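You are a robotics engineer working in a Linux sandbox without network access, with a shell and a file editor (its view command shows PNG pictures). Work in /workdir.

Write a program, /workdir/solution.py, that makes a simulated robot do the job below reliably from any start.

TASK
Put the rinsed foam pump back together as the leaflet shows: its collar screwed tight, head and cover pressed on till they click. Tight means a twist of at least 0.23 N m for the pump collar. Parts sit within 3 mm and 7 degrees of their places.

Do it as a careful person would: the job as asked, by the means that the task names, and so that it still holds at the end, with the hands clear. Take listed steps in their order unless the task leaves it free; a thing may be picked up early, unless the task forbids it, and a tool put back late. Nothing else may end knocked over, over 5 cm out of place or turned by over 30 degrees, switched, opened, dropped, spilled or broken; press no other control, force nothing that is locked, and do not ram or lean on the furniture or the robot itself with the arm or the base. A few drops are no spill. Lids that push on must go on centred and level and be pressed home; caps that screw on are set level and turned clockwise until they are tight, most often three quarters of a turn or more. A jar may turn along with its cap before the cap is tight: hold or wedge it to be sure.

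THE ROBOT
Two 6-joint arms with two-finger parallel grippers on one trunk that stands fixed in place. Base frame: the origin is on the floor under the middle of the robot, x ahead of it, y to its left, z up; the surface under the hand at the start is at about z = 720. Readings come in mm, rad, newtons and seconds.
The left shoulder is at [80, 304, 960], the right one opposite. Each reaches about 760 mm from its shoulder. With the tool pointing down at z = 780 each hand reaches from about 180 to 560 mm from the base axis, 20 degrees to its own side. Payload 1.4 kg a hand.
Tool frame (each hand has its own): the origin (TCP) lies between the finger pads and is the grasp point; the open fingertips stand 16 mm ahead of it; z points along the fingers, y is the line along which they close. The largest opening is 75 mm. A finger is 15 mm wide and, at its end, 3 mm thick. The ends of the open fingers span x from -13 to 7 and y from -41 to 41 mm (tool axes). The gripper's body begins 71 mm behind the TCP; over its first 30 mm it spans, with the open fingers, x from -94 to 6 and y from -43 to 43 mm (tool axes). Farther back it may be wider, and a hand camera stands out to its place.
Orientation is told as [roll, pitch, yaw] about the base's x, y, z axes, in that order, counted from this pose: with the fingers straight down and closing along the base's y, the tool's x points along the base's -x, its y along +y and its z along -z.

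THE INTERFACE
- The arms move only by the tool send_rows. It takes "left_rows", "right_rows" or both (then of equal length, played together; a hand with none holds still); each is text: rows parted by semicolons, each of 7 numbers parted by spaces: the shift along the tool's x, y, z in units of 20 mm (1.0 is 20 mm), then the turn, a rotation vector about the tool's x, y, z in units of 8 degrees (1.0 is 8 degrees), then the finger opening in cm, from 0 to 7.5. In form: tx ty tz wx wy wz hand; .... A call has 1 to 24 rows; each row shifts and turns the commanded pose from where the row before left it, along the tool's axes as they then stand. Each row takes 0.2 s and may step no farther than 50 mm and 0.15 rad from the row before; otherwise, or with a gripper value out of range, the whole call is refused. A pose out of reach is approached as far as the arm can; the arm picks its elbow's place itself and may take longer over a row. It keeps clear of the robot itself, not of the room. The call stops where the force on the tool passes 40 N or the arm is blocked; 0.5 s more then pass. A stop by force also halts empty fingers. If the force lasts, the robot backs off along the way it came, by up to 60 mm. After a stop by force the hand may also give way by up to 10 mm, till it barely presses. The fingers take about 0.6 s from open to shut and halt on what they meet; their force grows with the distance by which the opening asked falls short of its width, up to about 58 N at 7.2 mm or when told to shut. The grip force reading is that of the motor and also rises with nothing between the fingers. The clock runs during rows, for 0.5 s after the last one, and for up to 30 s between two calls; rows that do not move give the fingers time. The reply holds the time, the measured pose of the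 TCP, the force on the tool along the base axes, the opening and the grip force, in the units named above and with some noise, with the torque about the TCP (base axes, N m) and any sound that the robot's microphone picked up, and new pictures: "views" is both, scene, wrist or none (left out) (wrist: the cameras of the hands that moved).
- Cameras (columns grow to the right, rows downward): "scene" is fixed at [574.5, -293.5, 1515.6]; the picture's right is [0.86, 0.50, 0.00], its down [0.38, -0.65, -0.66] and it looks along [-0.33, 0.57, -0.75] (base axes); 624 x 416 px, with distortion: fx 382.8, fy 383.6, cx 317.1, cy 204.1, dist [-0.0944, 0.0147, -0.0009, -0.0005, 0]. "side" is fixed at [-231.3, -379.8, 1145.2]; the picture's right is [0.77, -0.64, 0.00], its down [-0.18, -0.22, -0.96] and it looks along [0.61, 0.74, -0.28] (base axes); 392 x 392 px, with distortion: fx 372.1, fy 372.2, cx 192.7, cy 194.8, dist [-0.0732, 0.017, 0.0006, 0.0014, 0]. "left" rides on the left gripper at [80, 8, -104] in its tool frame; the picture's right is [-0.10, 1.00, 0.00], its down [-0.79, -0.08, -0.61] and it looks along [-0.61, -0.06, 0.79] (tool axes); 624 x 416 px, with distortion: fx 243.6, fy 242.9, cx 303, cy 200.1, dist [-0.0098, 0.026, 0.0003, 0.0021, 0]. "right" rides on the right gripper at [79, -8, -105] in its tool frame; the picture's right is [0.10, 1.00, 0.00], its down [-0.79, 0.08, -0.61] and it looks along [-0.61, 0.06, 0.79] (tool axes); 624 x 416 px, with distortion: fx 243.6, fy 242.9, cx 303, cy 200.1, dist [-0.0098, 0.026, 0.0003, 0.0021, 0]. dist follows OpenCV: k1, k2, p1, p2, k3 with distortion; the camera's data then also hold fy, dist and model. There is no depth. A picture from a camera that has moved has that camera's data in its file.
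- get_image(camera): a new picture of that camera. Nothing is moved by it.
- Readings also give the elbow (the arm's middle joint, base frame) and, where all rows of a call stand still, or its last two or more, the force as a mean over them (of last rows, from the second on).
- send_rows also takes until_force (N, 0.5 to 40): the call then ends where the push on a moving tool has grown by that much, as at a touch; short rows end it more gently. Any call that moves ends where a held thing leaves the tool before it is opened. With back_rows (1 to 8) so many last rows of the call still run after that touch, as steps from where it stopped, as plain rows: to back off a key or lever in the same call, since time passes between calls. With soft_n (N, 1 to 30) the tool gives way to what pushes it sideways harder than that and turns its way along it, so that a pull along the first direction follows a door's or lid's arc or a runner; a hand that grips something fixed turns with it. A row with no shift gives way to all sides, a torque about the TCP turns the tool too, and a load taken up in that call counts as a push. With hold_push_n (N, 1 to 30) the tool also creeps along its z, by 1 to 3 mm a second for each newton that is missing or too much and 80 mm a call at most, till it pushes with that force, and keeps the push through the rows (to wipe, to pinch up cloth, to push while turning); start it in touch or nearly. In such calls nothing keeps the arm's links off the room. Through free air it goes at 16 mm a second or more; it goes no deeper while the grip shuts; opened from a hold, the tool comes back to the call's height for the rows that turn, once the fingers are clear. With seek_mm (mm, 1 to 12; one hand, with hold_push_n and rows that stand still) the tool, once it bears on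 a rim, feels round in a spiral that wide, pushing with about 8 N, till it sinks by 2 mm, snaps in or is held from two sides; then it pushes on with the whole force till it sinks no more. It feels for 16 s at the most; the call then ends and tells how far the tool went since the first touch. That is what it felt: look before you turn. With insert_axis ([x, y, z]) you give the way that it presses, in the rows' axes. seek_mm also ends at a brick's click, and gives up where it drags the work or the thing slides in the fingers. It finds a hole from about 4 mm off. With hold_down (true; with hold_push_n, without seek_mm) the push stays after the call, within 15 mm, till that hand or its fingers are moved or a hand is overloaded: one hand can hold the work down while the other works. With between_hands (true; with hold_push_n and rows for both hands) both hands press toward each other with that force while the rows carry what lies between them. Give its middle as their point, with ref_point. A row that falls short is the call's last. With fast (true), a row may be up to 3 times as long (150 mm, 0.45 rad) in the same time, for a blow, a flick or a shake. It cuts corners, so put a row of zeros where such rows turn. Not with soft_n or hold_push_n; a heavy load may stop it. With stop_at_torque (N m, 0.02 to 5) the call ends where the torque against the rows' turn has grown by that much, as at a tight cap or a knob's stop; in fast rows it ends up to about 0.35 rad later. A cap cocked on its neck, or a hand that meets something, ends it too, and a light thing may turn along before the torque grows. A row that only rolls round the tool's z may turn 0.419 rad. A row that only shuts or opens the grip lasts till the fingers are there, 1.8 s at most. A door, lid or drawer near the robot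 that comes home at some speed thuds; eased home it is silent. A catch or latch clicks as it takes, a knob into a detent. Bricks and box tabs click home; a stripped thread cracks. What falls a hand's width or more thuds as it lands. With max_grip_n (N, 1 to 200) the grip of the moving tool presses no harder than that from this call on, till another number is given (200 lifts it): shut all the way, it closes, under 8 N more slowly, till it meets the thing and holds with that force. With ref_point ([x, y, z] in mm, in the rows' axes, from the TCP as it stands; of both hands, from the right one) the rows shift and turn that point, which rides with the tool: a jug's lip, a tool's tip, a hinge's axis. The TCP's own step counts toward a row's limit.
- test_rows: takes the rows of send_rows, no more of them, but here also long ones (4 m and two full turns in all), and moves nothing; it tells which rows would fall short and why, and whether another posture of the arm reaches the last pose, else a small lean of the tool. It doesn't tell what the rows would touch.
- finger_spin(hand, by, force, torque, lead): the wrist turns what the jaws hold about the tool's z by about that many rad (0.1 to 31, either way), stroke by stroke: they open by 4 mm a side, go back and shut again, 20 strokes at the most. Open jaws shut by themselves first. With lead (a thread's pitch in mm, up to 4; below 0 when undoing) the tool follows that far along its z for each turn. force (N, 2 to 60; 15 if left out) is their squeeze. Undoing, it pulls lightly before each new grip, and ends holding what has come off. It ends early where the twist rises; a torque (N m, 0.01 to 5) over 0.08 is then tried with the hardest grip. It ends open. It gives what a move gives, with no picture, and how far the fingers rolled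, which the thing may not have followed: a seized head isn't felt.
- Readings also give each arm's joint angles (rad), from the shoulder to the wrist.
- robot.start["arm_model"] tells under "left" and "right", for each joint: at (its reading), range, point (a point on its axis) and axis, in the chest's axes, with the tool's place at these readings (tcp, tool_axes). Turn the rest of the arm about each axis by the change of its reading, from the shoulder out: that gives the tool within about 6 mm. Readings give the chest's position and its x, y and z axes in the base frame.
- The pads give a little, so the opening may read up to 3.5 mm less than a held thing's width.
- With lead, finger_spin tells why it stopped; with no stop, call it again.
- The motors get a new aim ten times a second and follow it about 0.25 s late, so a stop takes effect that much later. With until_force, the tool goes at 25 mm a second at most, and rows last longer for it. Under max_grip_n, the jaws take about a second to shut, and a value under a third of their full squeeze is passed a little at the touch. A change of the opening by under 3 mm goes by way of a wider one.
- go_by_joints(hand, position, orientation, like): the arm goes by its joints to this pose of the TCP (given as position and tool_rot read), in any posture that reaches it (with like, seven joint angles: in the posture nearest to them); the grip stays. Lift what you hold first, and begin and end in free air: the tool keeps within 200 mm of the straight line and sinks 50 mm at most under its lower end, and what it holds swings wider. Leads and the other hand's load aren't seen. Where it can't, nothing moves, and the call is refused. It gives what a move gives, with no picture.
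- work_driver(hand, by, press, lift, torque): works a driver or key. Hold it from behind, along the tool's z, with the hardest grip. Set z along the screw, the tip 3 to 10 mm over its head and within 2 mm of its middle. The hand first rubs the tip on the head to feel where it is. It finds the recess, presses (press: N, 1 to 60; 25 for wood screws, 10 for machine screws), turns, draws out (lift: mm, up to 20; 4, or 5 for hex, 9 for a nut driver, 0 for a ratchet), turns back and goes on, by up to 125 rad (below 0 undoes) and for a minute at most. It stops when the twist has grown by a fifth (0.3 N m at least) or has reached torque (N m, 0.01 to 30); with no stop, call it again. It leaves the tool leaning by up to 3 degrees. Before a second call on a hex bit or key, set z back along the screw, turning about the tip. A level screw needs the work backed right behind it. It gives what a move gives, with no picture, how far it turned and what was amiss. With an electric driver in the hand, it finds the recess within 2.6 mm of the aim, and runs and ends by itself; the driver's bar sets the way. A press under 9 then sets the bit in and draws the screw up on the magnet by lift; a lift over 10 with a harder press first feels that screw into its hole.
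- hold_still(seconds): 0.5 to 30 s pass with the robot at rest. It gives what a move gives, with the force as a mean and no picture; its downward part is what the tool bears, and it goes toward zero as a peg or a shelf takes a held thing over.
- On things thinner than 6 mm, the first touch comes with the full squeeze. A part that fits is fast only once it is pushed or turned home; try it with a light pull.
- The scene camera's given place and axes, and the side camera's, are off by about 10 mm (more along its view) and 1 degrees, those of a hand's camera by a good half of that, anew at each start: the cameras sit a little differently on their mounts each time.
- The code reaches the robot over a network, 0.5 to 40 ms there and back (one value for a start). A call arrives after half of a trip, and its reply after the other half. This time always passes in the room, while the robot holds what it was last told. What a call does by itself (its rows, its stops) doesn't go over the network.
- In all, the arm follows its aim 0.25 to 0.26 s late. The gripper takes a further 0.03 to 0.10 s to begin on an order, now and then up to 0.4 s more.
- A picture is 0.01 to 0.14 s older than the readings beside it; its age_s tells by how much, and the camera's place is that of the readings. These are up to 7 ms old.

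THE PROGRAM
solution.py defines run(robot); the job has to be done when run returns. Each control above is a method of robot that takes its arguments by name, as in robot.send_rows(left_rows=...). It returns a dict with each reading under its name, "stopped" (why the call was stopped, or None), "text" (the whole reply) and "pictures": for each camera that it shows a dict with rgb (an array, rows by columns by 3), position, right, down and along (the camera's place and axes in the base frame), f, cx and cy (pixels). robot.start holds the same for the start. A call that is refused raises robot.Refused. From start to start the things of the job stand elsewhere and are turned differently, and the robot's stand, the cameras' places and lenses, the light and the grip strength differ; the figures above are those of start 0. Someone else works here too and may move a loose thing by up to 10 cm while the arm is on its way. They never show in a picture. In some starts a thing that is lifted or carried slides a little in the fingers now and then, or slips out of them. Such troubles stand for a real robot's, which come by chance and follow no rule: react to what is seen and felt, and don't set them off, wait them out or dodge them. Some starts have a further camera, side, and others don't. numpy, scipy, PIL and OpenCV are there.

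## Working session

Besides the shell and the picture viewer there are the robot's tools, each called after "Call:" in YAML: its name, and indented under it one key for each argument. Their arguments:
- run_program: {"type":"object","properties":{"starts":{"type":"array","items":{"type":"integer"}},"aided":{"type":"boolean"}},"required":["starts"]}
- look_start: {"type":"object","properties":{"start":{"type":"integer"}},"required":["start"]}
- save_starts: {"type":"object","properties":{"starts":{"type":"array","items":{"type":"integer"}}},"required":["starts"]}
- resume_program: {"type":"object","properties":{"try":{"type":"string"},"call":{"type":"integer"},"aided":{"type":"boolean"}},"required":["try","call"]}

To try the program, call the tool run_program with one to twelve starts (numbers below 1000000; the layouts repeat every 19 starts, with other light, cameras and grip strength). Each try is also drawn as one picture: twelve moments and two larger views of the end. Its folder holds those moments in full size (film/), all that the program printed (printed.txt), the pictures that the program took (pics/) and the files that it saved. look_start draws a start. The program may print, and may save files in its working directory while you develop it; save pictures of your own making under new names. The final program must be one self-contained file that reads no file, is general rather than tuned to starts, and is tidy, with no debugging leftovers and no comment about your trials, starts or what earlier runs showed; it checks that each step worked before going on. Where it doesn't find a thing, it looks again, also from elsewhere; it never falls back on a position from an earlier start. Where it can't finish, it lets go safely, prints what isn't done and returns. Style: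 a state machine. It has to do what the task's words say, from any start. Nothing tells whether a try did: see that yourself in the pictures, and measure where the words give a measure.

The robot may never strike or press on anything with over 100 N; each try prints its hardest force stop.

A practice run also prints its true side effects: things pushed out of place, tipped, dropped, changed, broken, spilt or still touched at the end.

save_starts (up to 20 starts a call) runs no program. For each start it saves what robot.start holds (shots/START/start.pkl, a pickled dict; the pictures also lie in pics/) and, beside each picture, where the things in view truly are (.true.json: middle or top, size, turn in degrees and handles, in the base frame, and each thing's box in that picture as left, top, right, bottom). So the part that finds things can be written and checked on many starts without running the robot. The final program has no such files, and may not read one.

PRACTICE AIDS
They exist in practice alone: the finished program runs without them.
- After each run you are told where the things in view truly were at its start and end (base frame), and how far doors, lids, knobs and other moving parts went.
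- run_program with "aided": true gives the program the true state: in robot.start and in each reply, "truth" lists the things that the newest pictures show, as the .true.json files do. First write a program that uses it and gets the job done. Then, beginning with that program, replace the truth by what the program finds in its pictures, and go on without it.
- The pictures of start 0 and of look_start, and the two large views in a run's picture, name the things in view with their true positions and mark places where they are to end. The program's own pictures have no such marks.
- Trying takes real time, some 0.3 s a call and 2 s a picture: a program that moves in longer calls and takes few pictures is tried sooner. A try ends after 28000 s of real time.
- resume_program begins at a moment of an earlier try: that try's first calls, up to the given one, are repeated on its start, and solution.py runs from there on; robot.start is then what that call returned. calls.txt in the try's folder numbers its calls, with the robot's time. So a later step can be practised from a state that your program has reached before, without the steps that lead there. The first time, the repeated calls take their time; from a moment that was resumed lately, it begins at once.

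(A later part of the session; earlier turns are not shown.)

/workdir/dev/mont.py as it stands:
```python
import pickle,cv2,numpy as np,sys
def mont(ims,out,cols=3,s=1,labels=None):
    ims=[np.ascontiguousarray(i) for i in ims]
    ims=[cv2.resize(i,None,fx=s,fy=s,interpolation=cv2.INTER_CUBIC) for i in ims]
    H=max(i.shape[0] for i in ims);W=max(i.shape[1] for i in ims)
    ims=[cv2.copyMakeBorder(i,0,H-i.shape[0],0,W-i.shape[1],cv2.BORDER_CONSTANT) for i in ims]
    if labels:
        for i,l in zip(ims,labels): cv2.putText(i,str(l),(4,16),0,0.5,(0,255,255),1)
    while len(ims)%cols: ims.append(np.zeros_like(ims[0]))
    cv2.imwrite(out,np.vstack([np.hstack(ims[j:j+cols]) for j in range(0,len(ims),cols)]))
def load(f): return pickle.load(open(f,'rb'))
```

```bash
cd /workdir; ls; ls dev; ls runs; wc -l dev/*.py; cat solution.py
```

```text
dev
pics
runs
shots
solution.py
start0
E.pkl
__pycache__
arm.py
base.py
errfit.py
errfit2.py
errs.pkl
errs.py
fing.pkl
fingers.py
mont.py
phys.py
reach.py
show.py
surveys
vis.py
003_start0
004_start0
005_start0
005_start13
006_start13
007_start0
007_start1
007_start2
007_start3
007_start4
007_start5
007_start6
007_start7
007_start8
007_start9
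008_start10
008_start11
008_start12
008_start13
008_start14
008_start15
008_start16
008_start17
008_start18
009_start13
010_start13
011_start13
012_start13
013_start13
014_start13
015_start13
   80 dev/arm.py
   66 dev/base.py
   25 dev/errfit.py
   15 dev/errfit2.py
   59 dev/errs.py
   83 dev/fingers.py
   11 dev/mont.py
   40 dev/phys.py
   13 dev/reach.py
    9 dev/show.py
  139 dev/vis.py
  540 total
import sys; sys.path.insert(0,'/workdir/dev')
from phys import *
import json,glob
def run(robot):
    x=X(robot); L,R=x.L,x.R; L.g=0
    for f in glob.glob('/workdir/shots/13/pics/*.true.json'):
        for t in json.load(open(f))['things']: x.T.setdefault(t['name'].split()[-1],t)
    def log(r):
        x.pic('tmp'); c,b=x.T['collar'],x.T['bottle']; print(L.pose()[0],L.read('ft_force'),L.read('ft_torque')[2],R.read('ft_torque')[2],'yaw %.1f'%np.degrees(L.read('tool_rot')[2]),c['centre'],c['yaw'],b['centre'],b['yaw'],(c['yaw']-b['yaw'])%360,r['stopped'],[l for l in r['text'].split('\n') if 'ound' in l or 'heard' in l])
    def turn(n,push):
        x.sh['r']=r=robot.send_rows(left_rows=';'.join(['0 0 0 0 0 1 0']*n+['0 0 0 0 0 0 0']*2),hold_push_n=push,max_grip_n=200); log(r)
    turn(6,10); turn(7,10)
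    for j in range(2):
        p,Rt=L.pose(); L.line(p+[0,0,1],Rt); L.settle(p+[0,0,1],Rt); L.grip(66); x.pic('tmp'); W=x.c('collar'); p=np.r_[W[:2],W[2]+4]; L.line(p,facing(0.2)); L.settle(p,facing(0.2)); L.grip(0)
        turn(16 if j<1 else 5,10)
    p,Rt=L.pose(); p=p+[0,0,70]; L.line(p,Rt,10); L.settle(p,Rt); x.pic('lifted'); W=x.c('bottle')
    Rh=facing(1.55,1.35); ph=W-[0,0,14]-Rh[:,2]*5; R.line(ph-Rh[:,2]*70,Rh); R.settle(ph-Rh[:,2]*70,Rh); x.pic('hold_a'); R.line(ph,Rh,10); R.settle(ph,Rh); x.pic('hold_b'); R.grip(0,max_grip_n=200); x.pic('hold_c'); print('held',R.read('finger_gap'),R.read('ft_force'))
    for k in range(14):
        x.sh['r']=r=robot.send_rows(left_rows='0 0 0 0 0 1 0;0 0 0 0 0 0 0;0 0 0 0 0 0 0'); log(r)
        if abs(L.read('ft_torque')[2])>0.42: break
    L.line(*L.pose()); log(x.sh['r'])
    R.grip(75); R.line(ph-Rh[:,2]*80,Rh); R.line([270,40,930],facing(1.6,1.0))
    p,Rt=L.pose(); Rt=facing(L.read('tool_rot')[2]); L.line(p-[0,0,60],Rt,10); x.down(12,Rt,3); L.grip(66); L.line(L.pose()[0]+[0,0,70],Rt); x.pic('collar_in'); x.say('tight','collar','piston','bottle')
```

```bash
cd /workdir/dev; cat arm.py; cat phys.py
```

```text
import numpy as np
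from scipy.spatial.transform import Rotation as Rot
from vis import rv,lg,unit
DOWN=np.diag([-1.,1.,-1.]); UP=np.array([0,0,1.]); TABLE=720.
LOW=np.array([-2.5,-1.536,-1.536,-3.107,-1.536,-2.059]); HIGH=np.array([2.5,2.059,1.483,-0.035,1.536,2.059])
UPPER,FORE,FORE_ANGLE,WRIST=264.0,np.hypot(245,60),np.arctan2(245,60),74.0
TO_WRIST=np.array([-44.0,0,-166.2])
def about(axis,angle):
    angle=np.asarray(angle,float); R=np.zeros(angle.shape+(3,3)); i,j=(axis+1)%3,(axis+2)%3
    R[...,axis,axis]=1; R[...,i,i]=R[...,j,j]=np.cos(angle); R[...,j,i]=np.sin(angle); R[...,i,j]=-np.sin(angle)
    return R
def facing(yaw,lean=0.0,roll=0.0): return about(2,yaw)@about(1,-np.asarray(lean))@about(0,roll)@DOWN
def forward(base,q):
    """TCP, tool axes and the chain of joints"""
    a=np.cumsum(q[...,1:4],-1)+[0,FORE_ANGLE,np.pi]; L=np.array([UPPER,FORE,WRIST])
    z=np.zeros(q.shape[:-1]+(1,))
    r=20+np.concatenate([z,np.cumsum(L*np.sin(a),-1)],-1); h=np.concatenate([z,np.cumsum(L*np.cos(a),-1)],-1)
    chain=base+np.stack([r*np.cos(q[...,:1]),r*np.sin(q[...,:1]),h],-1)
    R=about(2,q[...,0])@about(1,a[...,2]-np.pi)@about(0,q[...,4])@about(2,q[...,5])@DOWN
    return chain[...,3,:]-R@TO_WRIST,R,chain
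def inverse(base,p,R):
    w=p+R@TO_WRIST-base; q0=np.arctan2(w[...,1],w[...,0]); M=about(2,-q0)@R@DOWN
    pitch=np.arctan2(M[...,0,2],M[...,2,2]); q4=-np.arcsin(np.clip(M[...,1,2],-1,1)); q5=np.arctan2(M[...,1,0],M[...,1,1])
    r=np.hypot(w[...,0],w[...,1])-20+WRIST*np.sin(pitch); h=w[...,2]+WRIST*np.cos(pitch)
    c=(r*r+h*h-UPPER**2-FORE**2)/(2*UPPER*FORE); bend=np.arccos(np.clip(c,-1,1))
    q1=np.arctan2(r,h)-np.arctan2(FORE*np.sin(bend),UPPER+FORE*np.cos(bend)); q2=bend-FORE_ANGLE
    q=np.stack([q0,q1,q2,pitch-q1-q2,q4,q5],-1)
    return q,np.minimum(np.minimum(q-LOW,HIGH-q).min(-1),bend-0.3)
def bias(err,q):
    p,R,chain=forward(np.zeros(3),q); hand=p+R@[-44,0,-120]; out=np.stack([np.cos(q[...,0]),np.sin(q[...,0]),0*q[...,0]],-1)
    lever=((hand[...,None,:]-chain[...,:3,:])*out[...,None,:]).sum(-1)/300
    d=np.zeros(q.shape)+err[:6]; d[...,1:4]+=err[6:9]*(lever-[0.9,0.5,0]); return d/100
class Arm:
    def __init__(s,robot,h,shared):
        s.robot=robot; s.h=h; s.side=1 if h=='left' else -1; s.sh=shared; s.base=np.array([60,300*s.side,960.]); s.err=np.zeros(15); s.g=7.5
    def read(s,k): return s.sh['r'][s.h+'_'+k]
    def reading(s): return np.array(s.read('position'),float),Rot.from_euler('xyz',s.read('tool_rot')).as_matrix()@DOWN
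    def joints(s): return inverse(s.base,*s.reading())[0]
    def true(s,q,err=None):
        err=s.err if err is None else err
        p,R,_=forward(s.base,q+bias(err,q)); return p+err[9:12]+R@err[12:15],R
    def pose(s): return s.true(s.joints())
    def solve(s,p,R):
        q,m=inverse(s.base,p-s.err[9:12]-R@s.err[12:15],R); q=q-bias(s.err,q-bias(s.err,q))
        return q,np.minimum(m,np.minimum(q-LOW,HIGH-q).min(-1))
    def play(s,P,Rs,**kw):
        p,R=s.reading(); rows=[]
        for p1,R1 in zip(P,Rs):
            rows.append(' '.join('%.4f'%v for v in np.r_[R.T@(p1-p)/20,lg(R.T@R1)/np.radians(8),s.g])); p,R=p1,R1
        for i in range(0,len(rows),24):
            s.sh['r']=r=s.robot.send_rows(**{s.h+'_rows':';'.join(rows[i:i+24])},**kw)
            if r['stopped'] or 'out of reach' in r['text']: print('!!',s.h,r['stopped'],[l for l in r['text'].split('\n') if 'reach' in l]); return False
        return True
    def line(s,p,R=None,step=25,**kw):
        p0,R0=s.reading(); R=s.pose()[1] if R is None else R
        q,m=s.solve(np.array(p,float),R)
        if m<0.01: print('UNREACHABLE',s.h,p,q); return False
        p1,R1,_=forward(s.base,q); w=lg(R0.T@R1)
        n=int(np.ceil(1.5*max(np.linalg.norm(p1-p0)/step,np.linalg.norm(w)/0.13,0.1))); f=np.arange(1,n+1)/n; f=f*f*(3-2*f)
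        return s.play(p0+f[:,None]*(p1-p0),R0@rv(f[:,None]*w),**kw)
    def swing(s,p,R):
        q0=s.joints(); q,m=s.solve(np.array(p,float),R)
        if m<0.01: print('UNREACHABLE',s.h,p,q); return False
        P,Rs,_=forward(s.base,q0+np.linspace(0,1,21)[:,None]*(q-q0))
        d=max(np.linalg.norm(np.diff(P,axis=0),axis=1).max()/35,np.linalg.norm(lg(Rs[1:]@Rs[:-1].transpose(0,2,1)),axis=1).max()/0.14)*20
        n=int(np.ceil(1.5*d+0.01)); f=np.arange(1,n+1)/n; f=f*f*(3-2*f)
        return s.play(*forward(s.base,q0+f[:,None]*(q-q0))[:2])
    def settle(s,p,R,tol=0.5,n=5):
        for k in range(n):
            e=np.linalg.norm(s.pose()[0]-p)
            if e<tol: break
            s.line(p,R)
        return k,round(e,2)
    def grip(s,mm,**kw):
        s.g=mm/10; s.sh['r']=s.robot.send_rows(**{s.h+'_rows':'0 0 0 0 0 0 %.3f'%s.g},**kw)
    def pic(s,tag=None):
        import pickle
        r=s.robot.get_image(camera=s.h); s.truth={t['name'].split()[-1]:t for t in r.get('truth',[])}
        if tag: pickle.dump(dict(pic=r['pictures'][s.h],r={k:v for k,v in s.sh['r'].items() if k!='pictures'},truth=r.get('truth')),open(tag+'.pkl','wb'))
        return r['pictures'][s.h]
import sys; sys.path.insert(0,'/workdir/dev')
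from arm import *; import pickle
np.set_printoptions(suppress=True,linewidth=200,precision=2)
class X:
    def __init__(s,robot):
        s.robot=robot; s.sh={'r':robot.start}; s.L=Arm(robot,'left',s.sh); s.R=Arm(robot,'right',s.sh)
        E=pickle.load(open('/workdir/dev/E.pkl','rb')); s.L.err=E[13,'left']; s.R.err=E[13,'right']
        s.T={}; s.upd(robot.start)
        for A in (s.L,s.R): A.g=min(7.5,A.read('finger_gap')/10)
    def upd(s,r):
        for t in r.get('truth',[]): s.T[t['name'].split()[-1]]=t
    def pic(s,tag,both=True):
        for A in (s.L,s.R) if both else (s.L,):
            A.pic(tag+'_'+A.h); s.T.update(A.truth)
    def c(s,n): return np.array(s.T[n]['centre'])
    def say(s,tag,*ns):
        L=s.L; print(tag,'t',s.sh['r']['time_s'],'tcp',L.pose()[0],'F',L.read('ft_force'),'Mz',L.read('ft_torque')[2],'gap',L.read('finger_gap'),[l for l in s.sh['r']['text'].split('\n') if 'sound' in l.lower() or 'click' in l.lower()],s.sh['r']['stopped'],[(n,s.T[n]['centre'],s.T[n]['tilt'],s.T[n]['yaw']) for n in ns if n in s.T])
    def pick(s,n,tip,d,f,yaw,lean=0):
        L=s.L; c=s.c(n); Rt=facing(yaw,lean); p=np.r_[c[:2],TABLE+tip]-Rt[:,2]*(16 if lean==0 else 10)
        L.g=min(75,d+18)/10; L.swing(np.r_[p[:2],930],Rt); L.line(p-Rt[:,2]*50,Rt); L.settle(p-Rt[:,2]*50,Rt)
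        s.pic(n+'_a',False); c2=s.c(n)
        if np.linalg.norm(c2-c)>3: print('moved',c2-c); return s.pick(n,tip,d,f,yaw,lean)
        L.line(p,Rt,10); L.settle(p,Rt); s.pic(n+'_b',False); c2=s.c(n)
        if np.linalg.norm(c2-c)>3: print('moved late',c2-c); L.line(p+[0,0,100],Rt); return s.pick(n,tip,d,f,yaw,lean)
        L.grip(0,max_grip_n=f); L.line(np.r_[p[:2],940],Rt); s.pic(n+'_up',False); s.say('picked',n)
    def over(s,n,W,zc,Rt,tag=None):
        L=s.L
        for k in range(3):
            s.pic('tmp',False); e=np.r_[W[:2],zc]-s.c(n)
            if np.abs(e).max()<0.6: break
            assert np.abs(e).max()<90
            p=L.pose()[0]+e; L.line(p,Rt,10); L.settle(p,Rt,0.4)
        if tag: s.pic(tag)
        s.say('over',n)
    def down(s,dz,Rt,step=2):
        L=s.L; p=L.pose()[0]
        for z in np.arange(step,dz+.01,step):
            L.line(p-[0,0,z],Rt,3); print('  ',L.pose()[0]-p,L.read('ft_force'),s.sh['r']['stopped'] or '',[l for l in s.sh['r']['text'].split('\n') if 'sound' in l.lower() or 'click' in l.lower()] or '')
    def let(s,n,d,Rt):
        L=s.L; L.grip(d+8); p=L.pose()[0]; L.line(p+[0,0,50],Rt); s.pic(n+'_in'); s.say('let',n,'bottle')
```

```bash
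cd /workdir/dev; cat vis.py; cat fingers.py; cat show.py
```

```text
import numpy as np, cv2
from scipy.spatial.transform import Rotation as Rot
def rv(v): return Rot.from_rotvec(v).as_matrix()
def lg(R): return Rot.from_matrix(R).as_rotvec()
def unit(v): return v/np.linalg.norm(v,axis=-1,keepdims=True)
class Lens:
    def __init__(s,pic):
        s.f=np.array([pic['f'],pic['fy']],float); s.c=np.array([pic['cx'],pic['cy']],float); s.d=np.array(pic['dist'],float)
    def pixels(s,X):
        x=X[...,0]/X[...,2]; y=X[...,1]/X[...,2]; r=x*x+y*y; k1,k2,p1,p2,k3=s.d
        g=1+r*(k1+r*(k2+r*k3))
        return np.stack([x*g+2*p1*x*y+p2*(r+2*x*x),y*g+p1*(r+2*y*y)+2*p2*x*y],-1)*s.f+s.c
    def rays(s,uv):
        uv=np.asarray(uv,float); X=np.concatenate([(uv-s.c)/s.f,np.ones(uv.shape[:-1]+(1,))],-1)
        for _ in range(12): X[...,:2]+=0.8*(uv-s.pixels(X))/s.f
        return X
def sample(img,uv):
    sh=uv.shape[:-1]; m=uv.reshape(-1,2).astype(np.float32)
    n=len(m); pad=(-n)%256; m=np.vstack([m,np.zeros((pad,2),np.float32)]).reshape(-1,256,2)
    o=cv2.remap(img,m,None,cv2.INTER_LINEAR,borderMode=cv2.BORDER_REPLICATE)
    return o.reshape((-1,)+img.shape[2:])[:n].reshape(sh+img.shape[2:])
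def find_edges(img,uv,n,reach,sign=None):
    """offset along n of the steepest fall of img (sign +1), and its steepness"""
    t=np.arange(-reach-1.5,reach+1.51,0.5)
    tang=n[:,::-1]*[1,-1]
    P=uv[:,None]+t[None,:,None]*n[:,None]
    v=(sample(img,P)*2+sample(img,P+0.8*tang[:,None])+sample(img,P-0.8*tang[:,None]))/4
    g=(v[:,:-2]-v[:,2:]); g=(g[:,:-2]+2*g[:,1:-1]+g[:,2:])/4; t=t[2:-2]
    if sign is not None: g=np.where(sign[:,None]==0,np.abs(g),g*sign[:,None])
    pk=(g[:,1:-1]>=g[:,:-2])&(g[:,1:-1]>=g[:,2:])
    sc=np.where(pk,g[:,1:-1],0)*np.exp(-0.5*(t[1:-1]/(reach*1.0))**2)
    k=sc.argmax(1)+1; i=np.arange(len(k)); a,b,c=g[i,k-1],g[i,k],g[i,k+1]
    off=t[k]+0.25*(a-c)/np.minimum(a-2*b+c,-1e-6)
    ok=sc.max(1)>0
    return np.where(ok,off,0),np.where(ok,b,0)

class Solid:
    """A solid of revolution; the profile runs from the foot's middle up the outside and down the inside."""
    def __init__(s,profile,tint,clear=False):
        s.P=np.array(profile,float); s.tint=np.array(tint,np.float32); s.clear=clear
        s.h=s.P[:,1].max(); s.r=s.P[:,0].max()
        m=np.zeros((int(s.h*5)+12,int(s.r*5)+12),np.uint8)
        Q=s.P.copy(); Q[Q[:,0]==0,0]=-1
        cv2.fillPoly(m,[np.round((Q*5+[0,5])*16).astype(np.int32)],1,shift=4)
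        s.full=m>0; s.core=cv2.erode(m,np.ones((3,3),np.uint8),borderType=cv2.BORDER_REPLICATE)>0
    def inside(s,X,grid):
        i=np.clip(np.round(X[...,2]*5+5).astype(int),0,grid.shape[0]-1)
        j=np.minimum(np.round(np.hypot(X[...,0],X[...,1])*5).astype(int),grid.shape[1]-1)
        return grid[i,j]
    def edges(s,eye,step):
        """points, tangents, outward ways (zero for inner edges) in own axes, as seen from eye"""
        rho=np.hypot(*eye[:2]); az=np.arctan2(eye[1],eye[0]); X=[];T=[];N=[]
        D=np.diff(s.P,axis=0); nrm=unit(np.c_[D[:,1],-D[:,0]])
        for k,((r0,h0),(dr,dh),(nr,nh)) in enumerate(zip(s.P,D,nrm)):
            if abs(nr)>1e-3:
                n=max(1,int(np.hypot(dr,dh)/step)); f=(np.arange(n)+.5)/n; r=r0+f*dr; h=h0+f*dh
                c=(r0-nh*(eye[2]-h0)/nr)/rho
                if abs(c)<1 and nr>0:
                    for th in (az+np.arccos(c),az-np.arccos(c)):
                        e=np.array([np.cos(th),np.sin(th)])
                        X.append(np.c_[r[:,None]*e,h]); T.append(np.tile(unit(np.r_[dr*e,dh]),(n,1))); N.append(np.tile(np.r_[nr*e,nh],(n,1)))
            if k and r0>0 and nrm[k-1][0]*nh-nrm[k-1][1]*nr>0:
                n=max(6,int(2*np.pi*r0/step)); th=az+(np.arange(n)+.5)*2*np.pi/n; e=np.c_[np.cos(th),np.sin(th)]
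                x=np.c_[r0*e,np.full(n,h0)]; n1=np.c_[nrm[k-1][0]*e,np.full(n,nrm[k-1][1])]; n2=np.c_[nr*e,np.full(n,nh)]
                f1=((eye-x)*n1).sum(1)>0; f2=((eye-x)*n2).sum(1)>0; rim=f1!=f2
                keep=rim|(f1&f2&(nrm[k-1]@nrm[k]<0.8))|s.clear
                X.append(x[keep]); T.append(np.c_[-e[:,1],e[:,0],np.zeros(n)][keep]); N.append(((n1+n2)*rim[:,None])[keep])
        X,T,N=np.vstack(X),np.vstack(T),np.vstack(N)
        d=unit(eye-X); span=np.hypot(s.h,2*s.r); t=np.arange(0.8,span,0.8)
        if not s.clear:
            ok=~s.inside(X[:,None]+t[None,:,None]*d[:,None],s.core).any(1); X,T,N,d=X[ok],T[ok],N[ok],d[ok]
        out=np.cross(T,d); out=unit(out)*np.sign((out*N).sum(1))[:,None]
        t=np.arange(-span,span,0.8)
        free=~s.inside((X+out*0.8)[:,None]+t[None,:,None]*d[:,None],s.full).any(1)
        return X,T,out*free[:,None]
def frame(a):
    a=unit(np.asarray(a,float)); x=unit(np.cross([0,1,0] if abs(a[1])<0.9 else [1,0,0],a)); return np.c_[x,np.cross(a,x),a]
class View:
    def __init__(s,pic,c,R,mask=None):
        s.lens=Lens(pic); s.c=np.array(c,float); s.R=R; rgb=pic['rgb'].astype(np.float32); s.raw=pic['rgb']
        g=rgb.reshape(-1,3)[::7]; g=g[g.min(1)>50]; w=np.median(g/g.mean(1,keepdims=True),0)
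        s.rgb=(rgb/w).astype(np.float32); s.grey=s.rgb.mean(2); s.mask=np.zeros(s.grey.shape,np.float32) if mask is None else mask
    def px(s,X): return s.lens.pixels((X-s.c)@s.R)
    def ray(s,uv): return unit(s.lens.rays(uv)@s.R.T)
    def free(s,uv):
        H,W=s.grey.shape
        return (uv[...,0]>3)&(uv[...,0]<W-4)&(uv[...,1]>3)&(uv[...,1]<H-4)&(sample(s.mask,uv)<0.5)
def measure(view,solid,o,A,reach,inner=True):
    """model edge points (own axes), picture normals, found pixels, weights"""
    eye=(view.c-o)@A; scale=view.lens.f[0]/np.linalg.norm(eye-[0,0,solid.h/2])
    X,T,O=solid.edges(eye,2.5/scale)
    W=o+X@A.T; ok=((W-view.c)@view.R[:,2]>0.45*np.linalg.norm(W-view.c,axis=1)); X,T,O,W=X[ok],T[ok],O[ok],W[ok]
    uv=view.px(W); ok=view.free(uv) if len(uv) else np.zeros(0,bool)
    if not inner: ok&=O.any(1)
    if ok.sum()<4: return None
    X,T,O,W,uv=X[ok],T[ok],O[ok],W[ok],uv[ok]
    t=unit(view.px(W+0.1*T@A.T)-uv+1e-9); n=t[:,::-1]*[1,-1]; sg=np.sign(((view.px(W+0.1*O@A.T)-uv)*n).sum(1))*O.any(1)
    off,st=find_edges(view.rgb@solid.tint,uv,n,reach,sg)
    o2,s2=find_edges(view.grey,uv,n,reach,sg*0)
    off=np.where(sg==0,o2,off); st=np.where(sg==0,s2,st)
    ref=max(np.percentile(st[sg!=0],70),1) if (sg!=0).any() else 10
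    w=np.where(sg==0,0.4*np.clip(st/8,0,1),np.clip(st/(0.6*ref),0,1))**2
    return X,n,uv+off[:,None]*n,w,sg,ref
def fit(views,solid,o,a,sig_p=(30,30,30),sig_a=0.01,reaches=(6,4,2.5,1.5,1.5)):
    o0=o=np.array(o,float); A=frame(a); A0=A; mid=np.array([0,0,solid.h/2])
    for reach in reaches:
        ms=[(v,measure(v,solid,o,A,reach,reach<2)) for v in views]; ms=[(v,m) for v,m in ms if m]
        if not ms: return None
        for _ in range(3):
            Js=[];rs=[];ws=[]
            for v,(X,n,p,w,sg,ref) in ms:
                W=o+X@A.T; uv=v.px(W); G=np.stack([((v.px(W+0.1*e)-uv)*n).sum(1)/0.1 for e in np.eye(3)],1)
                Js.append(np.c_[G,np.cross((X-mid)@A.T,G)@A[:,:2]]); r=((p-uv)*n).sum(1); rs.append(r); ws.append(w/(1+(r/(0.3*reach))**2))
            Jm,r,w=np.vstack(Js),np.concatenate(rs),np.concatenate(ws)
            pw=1/np.r_[sig_p,sig_a,sig_a]**2; e=np.r_[o0+A0@mid-o-A@mid,np.cross(A[:,2],A0[:,2])@A[:,:2]]
            H=Jm.T@(Jm*w[:,None]); d=np.linalg.solve(H+np.diag(pw),Jm.T@(w*r)+pw*e)
            c=o+A@mid+d[:3]; A=rv(A[:,:2]@d[3:])@A; o=c-A@mid
    sg=np.concatenate([m[4] for v,m in ms]); w0=np.concatenate([m[3] for v,m in ms])
    good=((np.abs(r)<0.8)&(w0>0.25))[sg!=0]
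    return dict(o=o,a=A[:,2],A=A,q=good.mean() if len(good) else 0,n=good.sum(),H=H,ms=ms,ref=max(m[5] for v,m in ms))
def draw(view,ms,k=3,box=None):
    im=cv2.resize(view.raw[:,:,::-1],None,fx=k,fy=k,interpolation=cv2.INTER_CUBIC)
    for solid,o,a in ms:
        A=frame(a); eye=(view.c-o)@A; X,T,O=solid.edges(eye,2.0*np.linalg.norm(eye)/243)
        for u,s_ in zip(view.px(o+X@A.T),O.any(1)):
            if np.abs(u).max()<2000: cv2.circle(im,tuple(np.round(((u+.5)*k-.5)*16).astype(int)),12,(255,0,255) if s_ else (0,255,0),-1,cv2.LINE_AA,4)
    if box is not None:
        x,y,w=[int(b*k) for b in box]; im=cv2.copyMakeBorder(im,w,w,w,w,0)[y:y+2*w,x:x+2*w]
    return im[::-1,::-1]
SOL=dict(
 bottle=Solid([(0,0),(27,0),(29,2),(29,90),(26,97),(20,102),(20,118),(16.5,118),(16.5,100),(26,90),(26,3),(0,3)],(.33,.33,.33)),
 barrel=Solid([(0,0),(3,0),(3,42),(7.5,44),(7.5,72),(16,76),(16,106),(19,106),(19,114),(14,114),(14,80),(5.5,76),(5.5,50),(0,50)],(-1,0,1)),
 piston=Solid([(0,0),(13.5,0),(13.5,8),(6.5,8),(6.5,47),(4.5,47),(4.5,10),(0,10)],(-.5,1,-.5)),
 collar=Solid([(21,0),(25.5,0),(25.5,13),(23.5,13),(23.5,23),(10,23),(10,30),(7,30),(7,20),(21,20),(21,0)],(.5,.5,-1)),
 head=Solid([(0,0),(9,0),(9,17),(15.5,19),(15.5,27),(13.5,29),(0,29)],(-.33,-.33,-.33)),
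 mesh=Solid([(0,0),(3.5,0),(3.5,8),(6,8),(6,20),(0,20)],(1,0,-1)),
 cover=Solid([(0,0),(26,0),(26,51),(23,54),(0,54)],(.33,.33,.33),True),
 pin=Solid([(0,0),(2.5,0),(2.5,24),(5,24),(5,28),(3,28),(3,45),(2,46),(0,46)],(1,-.5,-.5)),
)
import sys; sys.path.insert(0,'/workdir/dev')
from vis import *; from mont import *; from base import rot
from scipy.optimize import least_squares
np.set_printoptions(suppress=True,linewidth=200,precision=2)
data=[] # (mount id, side sign, gap, grey, lens)
noms={}
for s in range(19):
    st=load(f'/workdir/shots/{s}/start.pkl')
    for h,sg in (('left',1),('right',-1)):
        p=st['pictures'][h]; R=rot(st[h+'_tool_rot'])
        noms.setdefault(h,[]).append((R.T@(p['position']-st[h+'_position']),R.T@np.array([p['right'],p['down'],p['along']]).T))
        data.append(((s,h),sg,st[h+'_finger_gap'],p['rgb'].astype(np.float32).mean(2),Lens(p)))
for s in (0,13):
    for n in ('gap75','gap50','gap25'):
        d=load(f'/workdir/runs/005_start{s}/{n}.pkl'); data.append(((s,'left'),1,d['r']['left_finger_gap'],d['pic']['rgb'].astype(np.float32).mean(2),Lens(d['pic'])))
NOM={}
for h in noms:
    NOM[h]=(np.median([a for a,b in noms[h]],0),Rot.from_matrix([b for a,b in noms[h]]).mean().as_matrix()); print(h,NOM[h][0],lg(NOM[h][1]))
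L=data[0][4]
u75=np.array([(142,311),(152,291),(227,212),(245,184),(249.5,184),(253,197),(253.5,341),(535,322),(488,261),(407,200),(383,172.5),(378.5,173),(377,186),(394.5,304)])
u50=np.array([(176,310),(185,289),(251,210),(266,181.5),(270.5,182),(273.3,196),(274.5,341),(488,323),(449,262),(380,202),(360.5,174),(356.5,174.5),(356,187),(371,305)])
side=np.r_[-np.ones(7),np.ones(7)]
c,Rc=NOM['left']
r1=L.rays(u75)@Rc.T; r2=L.rays(u50)@Rc.T
V=[]
for a,b,sd in zip(r1,r2,side):
    t=np.linalg.lstsq(np.c_[a,-b],[0,sd*12.5,0],rcond=None)[0]; V.append(c+a*t[0]-[0,sd*37.5,0])
V=np.array(V); print(V)
V-= [0,V[[4,5,11,12],1].mean(),V[[4,5,11,12],2].mean()-16]
V[:,0]-=V[[4,5,11,12],0].mean()
V=np.array([[6.4,-24.8,-59.5],[6.4,-24.4,-52.5],[6.3,-7.3,-11.3],[6.3,-2.8,15.6],[6.3,0,15.8],[-6.5,0,15.6],[-58,0,-41],[5,25.3,-61],[6,23.9,-50],[6.3,7.3,-11.3],[6.3,2.8,15.6],[6.3,0,15.8],[-6.5,0,15.6],[-48,0,-30]]); V0=V.copy()
SEG=[(0,1),(1,2),(2,3),(3,4),(4,5),(5,6),(7,8),(8,9),(9,10),(10,11),(11,12),(12,13)]
NS=[4,14,6,1,2,14,8,14,6,1,2,12]
ia=np.concatenate([[a]*n for (a,b),n in zip(SEG,NS)]); ib=np.concatenate([[b]*n for (a,b),n in zip(SEG,NS)])
fr=np.concatenate([np.linspace(0.15,0.85,n) if n>2 else ([0.5] if n==1 else [0.35,0.65]) for n in NS])
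def outline(V,m,h,sg,gap,L):
    c,Rc=NOM[h]; Rc=Rc@rv(m[3:]/100); c=c+m[:3]
    W=(V+side[:,None]*[0,gap/2,0])*[1,sg,1]
    X=W[ia]+(W[ib]-W[ia])*fr[:,None]; T=unit(W[ib]-W[ia])
    uv=L.pixels((X-c)@Rc); t=unit(L.pixels((X+0.1*T-c)@Rc)-uv)
    n=t[:,::-1]*[1,-1]*(-side[ia]*sg)[:,None]
    return uv,n
ids=sorted({d[0] for d in data}); M={i:np.zeros(6) for i in ids}
def coarse(d):
    i,sg,gap,g,L=d; gb=cv2.GaussianBlur(np.log(g+20),(0,0),1.5); best=[]
    c,Rc=NOM[i[1]]
    W=(V+side[:,None]*[0,gap/2,0])*[1,sg,1]; X=(W[ia]+(W[ib]-W[ia])*fr[:,None]-c)@Rc
    uv0,n=outline(V,np.zeros(6),i[1],sg,gap,L)
    G=np.stack(np.meshgrid(np.arange(-14,15,1.5),np.arange(-14,15,1.5),np.arange(-24,25,2)),-1).reshape(-1,3)
    uv=L.pixels(X[None]-G[:,None]); sc=np.minimum(sample(gb,uv+3*n)-sample(gb,uv-3*n),0.6).mean(1)
    k=sc.argmax(); return np.r_[Rc@G[k],0,0,0],sc[k]
for d in data[:38]:
    M[d[0]],sc=coarse(d)
for it,reach in enumerate([6,4,3,2,2,1.5]):
    obs=[]
    for i,sg,gap,g,L in data:
        uv,n=outline(V,M[i],i[1],sg,gap,L); off,st=find_edges(-g,uv,n,reach,np.ones(len(uv)))
        obs.append((uv+off[:,None]*n,n,st>6))
    def res(x):
        Vx=x[:42].reshape(-1,3); out=[]
        for (i,sg,gap,g,L),(p,n,ok) in zip(data,obs):
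            uv,nn=outline(Vx,x[42+6*ids.index(i):][:6],i[1],sg,gap,L); out.append(((uv-p)*nn).sum(1)*ok)
        m=x[42:].reshape(-1,6)
        return np.concatenate(out+[(m[:,:3]/30).ravel(),(m[:,3:]/3).ravel(),(Vx-V0).ravel()*0.3,((Vx[2:6]*[1,-1,1])-Vx[9:13]).ravel()*3,Vx[[4,5,6,11,12,13],1]*0.5,[Vx[[4,5,11,12],0].mean()*5,(Vx[[4,5,11,12],2].mean()-16)*5]])
    from scipy.sparse import lil_matrix
    x0=np.r_[V.ravel(),np.concatenate([M[i] for i in ids])]; S=lil_matrix((len(res(x0)),len(x0))); N=len(ia); S[:,:42]=1
    for k,d in enumerate(data): j=42+6*ids.index(d[0]); S[k*N:(k+1)*N,j:j+6]=1
    b=len(data)*N
    for k in range(len(ids)):
        for j in range(3): S[b+3*k+j,42+6*k+j]=1; S[b+3*len(ids)+3*k+j,45+6*k+j]=1
    from scipy.optimize._numdiff import approx_derivative,group_columns
    grp=group_columns(S); x=x0
    for _ in range(3):
        r=res(x); Jm=approx_derivative(res,x,method='2-point',sparsity=(S,grp)).toarray(); w=np.ones(len(r)); w[:b]=1/(1+(r[:b]/(0.15*reach))**2)
        x=x-np.linalg.solve(Jm.T@(Jm*w[:,None]),Jm.T@(w*r))
    V=x[:42].reshape(-1,3); M={i:x[42+6*k:48+6*k] for k,i in enumerate(ids)}
    print(it,np.median(np.abs(r[:b])),np.percentile(np.abs(r[:b]),90))
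print(V)
for h in('left','right'):
    A=np.array([M[i] for i in ids if i[1]==h]); A[:,3:]*=0.573; print(h,A.mean(0),A.std(0))
print({i:np.round(M[i],1).tolist() for i in ids if i[0] in(0,7,13,15)})
pickle.dump((V,M,NOM),open('/workdir/dev/fing.pkl','wb'))
print(np.abs(r[:b]).reshape(len(data),-1).mean(1))
import sys; sys.path.insert(0,'/workdir/dev')
from mont import *
run=sys.argv[1]; ims=[];lab=[]
for n in sys.argv[2:]:
    n,*o=n.split(':'); d=load(f'/workdir/runs/{run}/{n}.pkl'); im=d['pic']['rgb'][::-1,::-1,::-1]
    cx,cy,w=[int(v) for v in o] if o else (312,260,120)
    im=cv2.copyMakeBorder(im,200,200,200,200,0)[cy+200-w:cy+200+w,cx+200-w:cx+200+w]
    ims.append(cv2.resize((255*(im/255.)**0.7).astype(np.uint8),(400,400),interpolation=cv2.INTER_CUBIC)); lab.append(n)
mont(ims,'/workdir/pics/m.png',4,1,lab)
```

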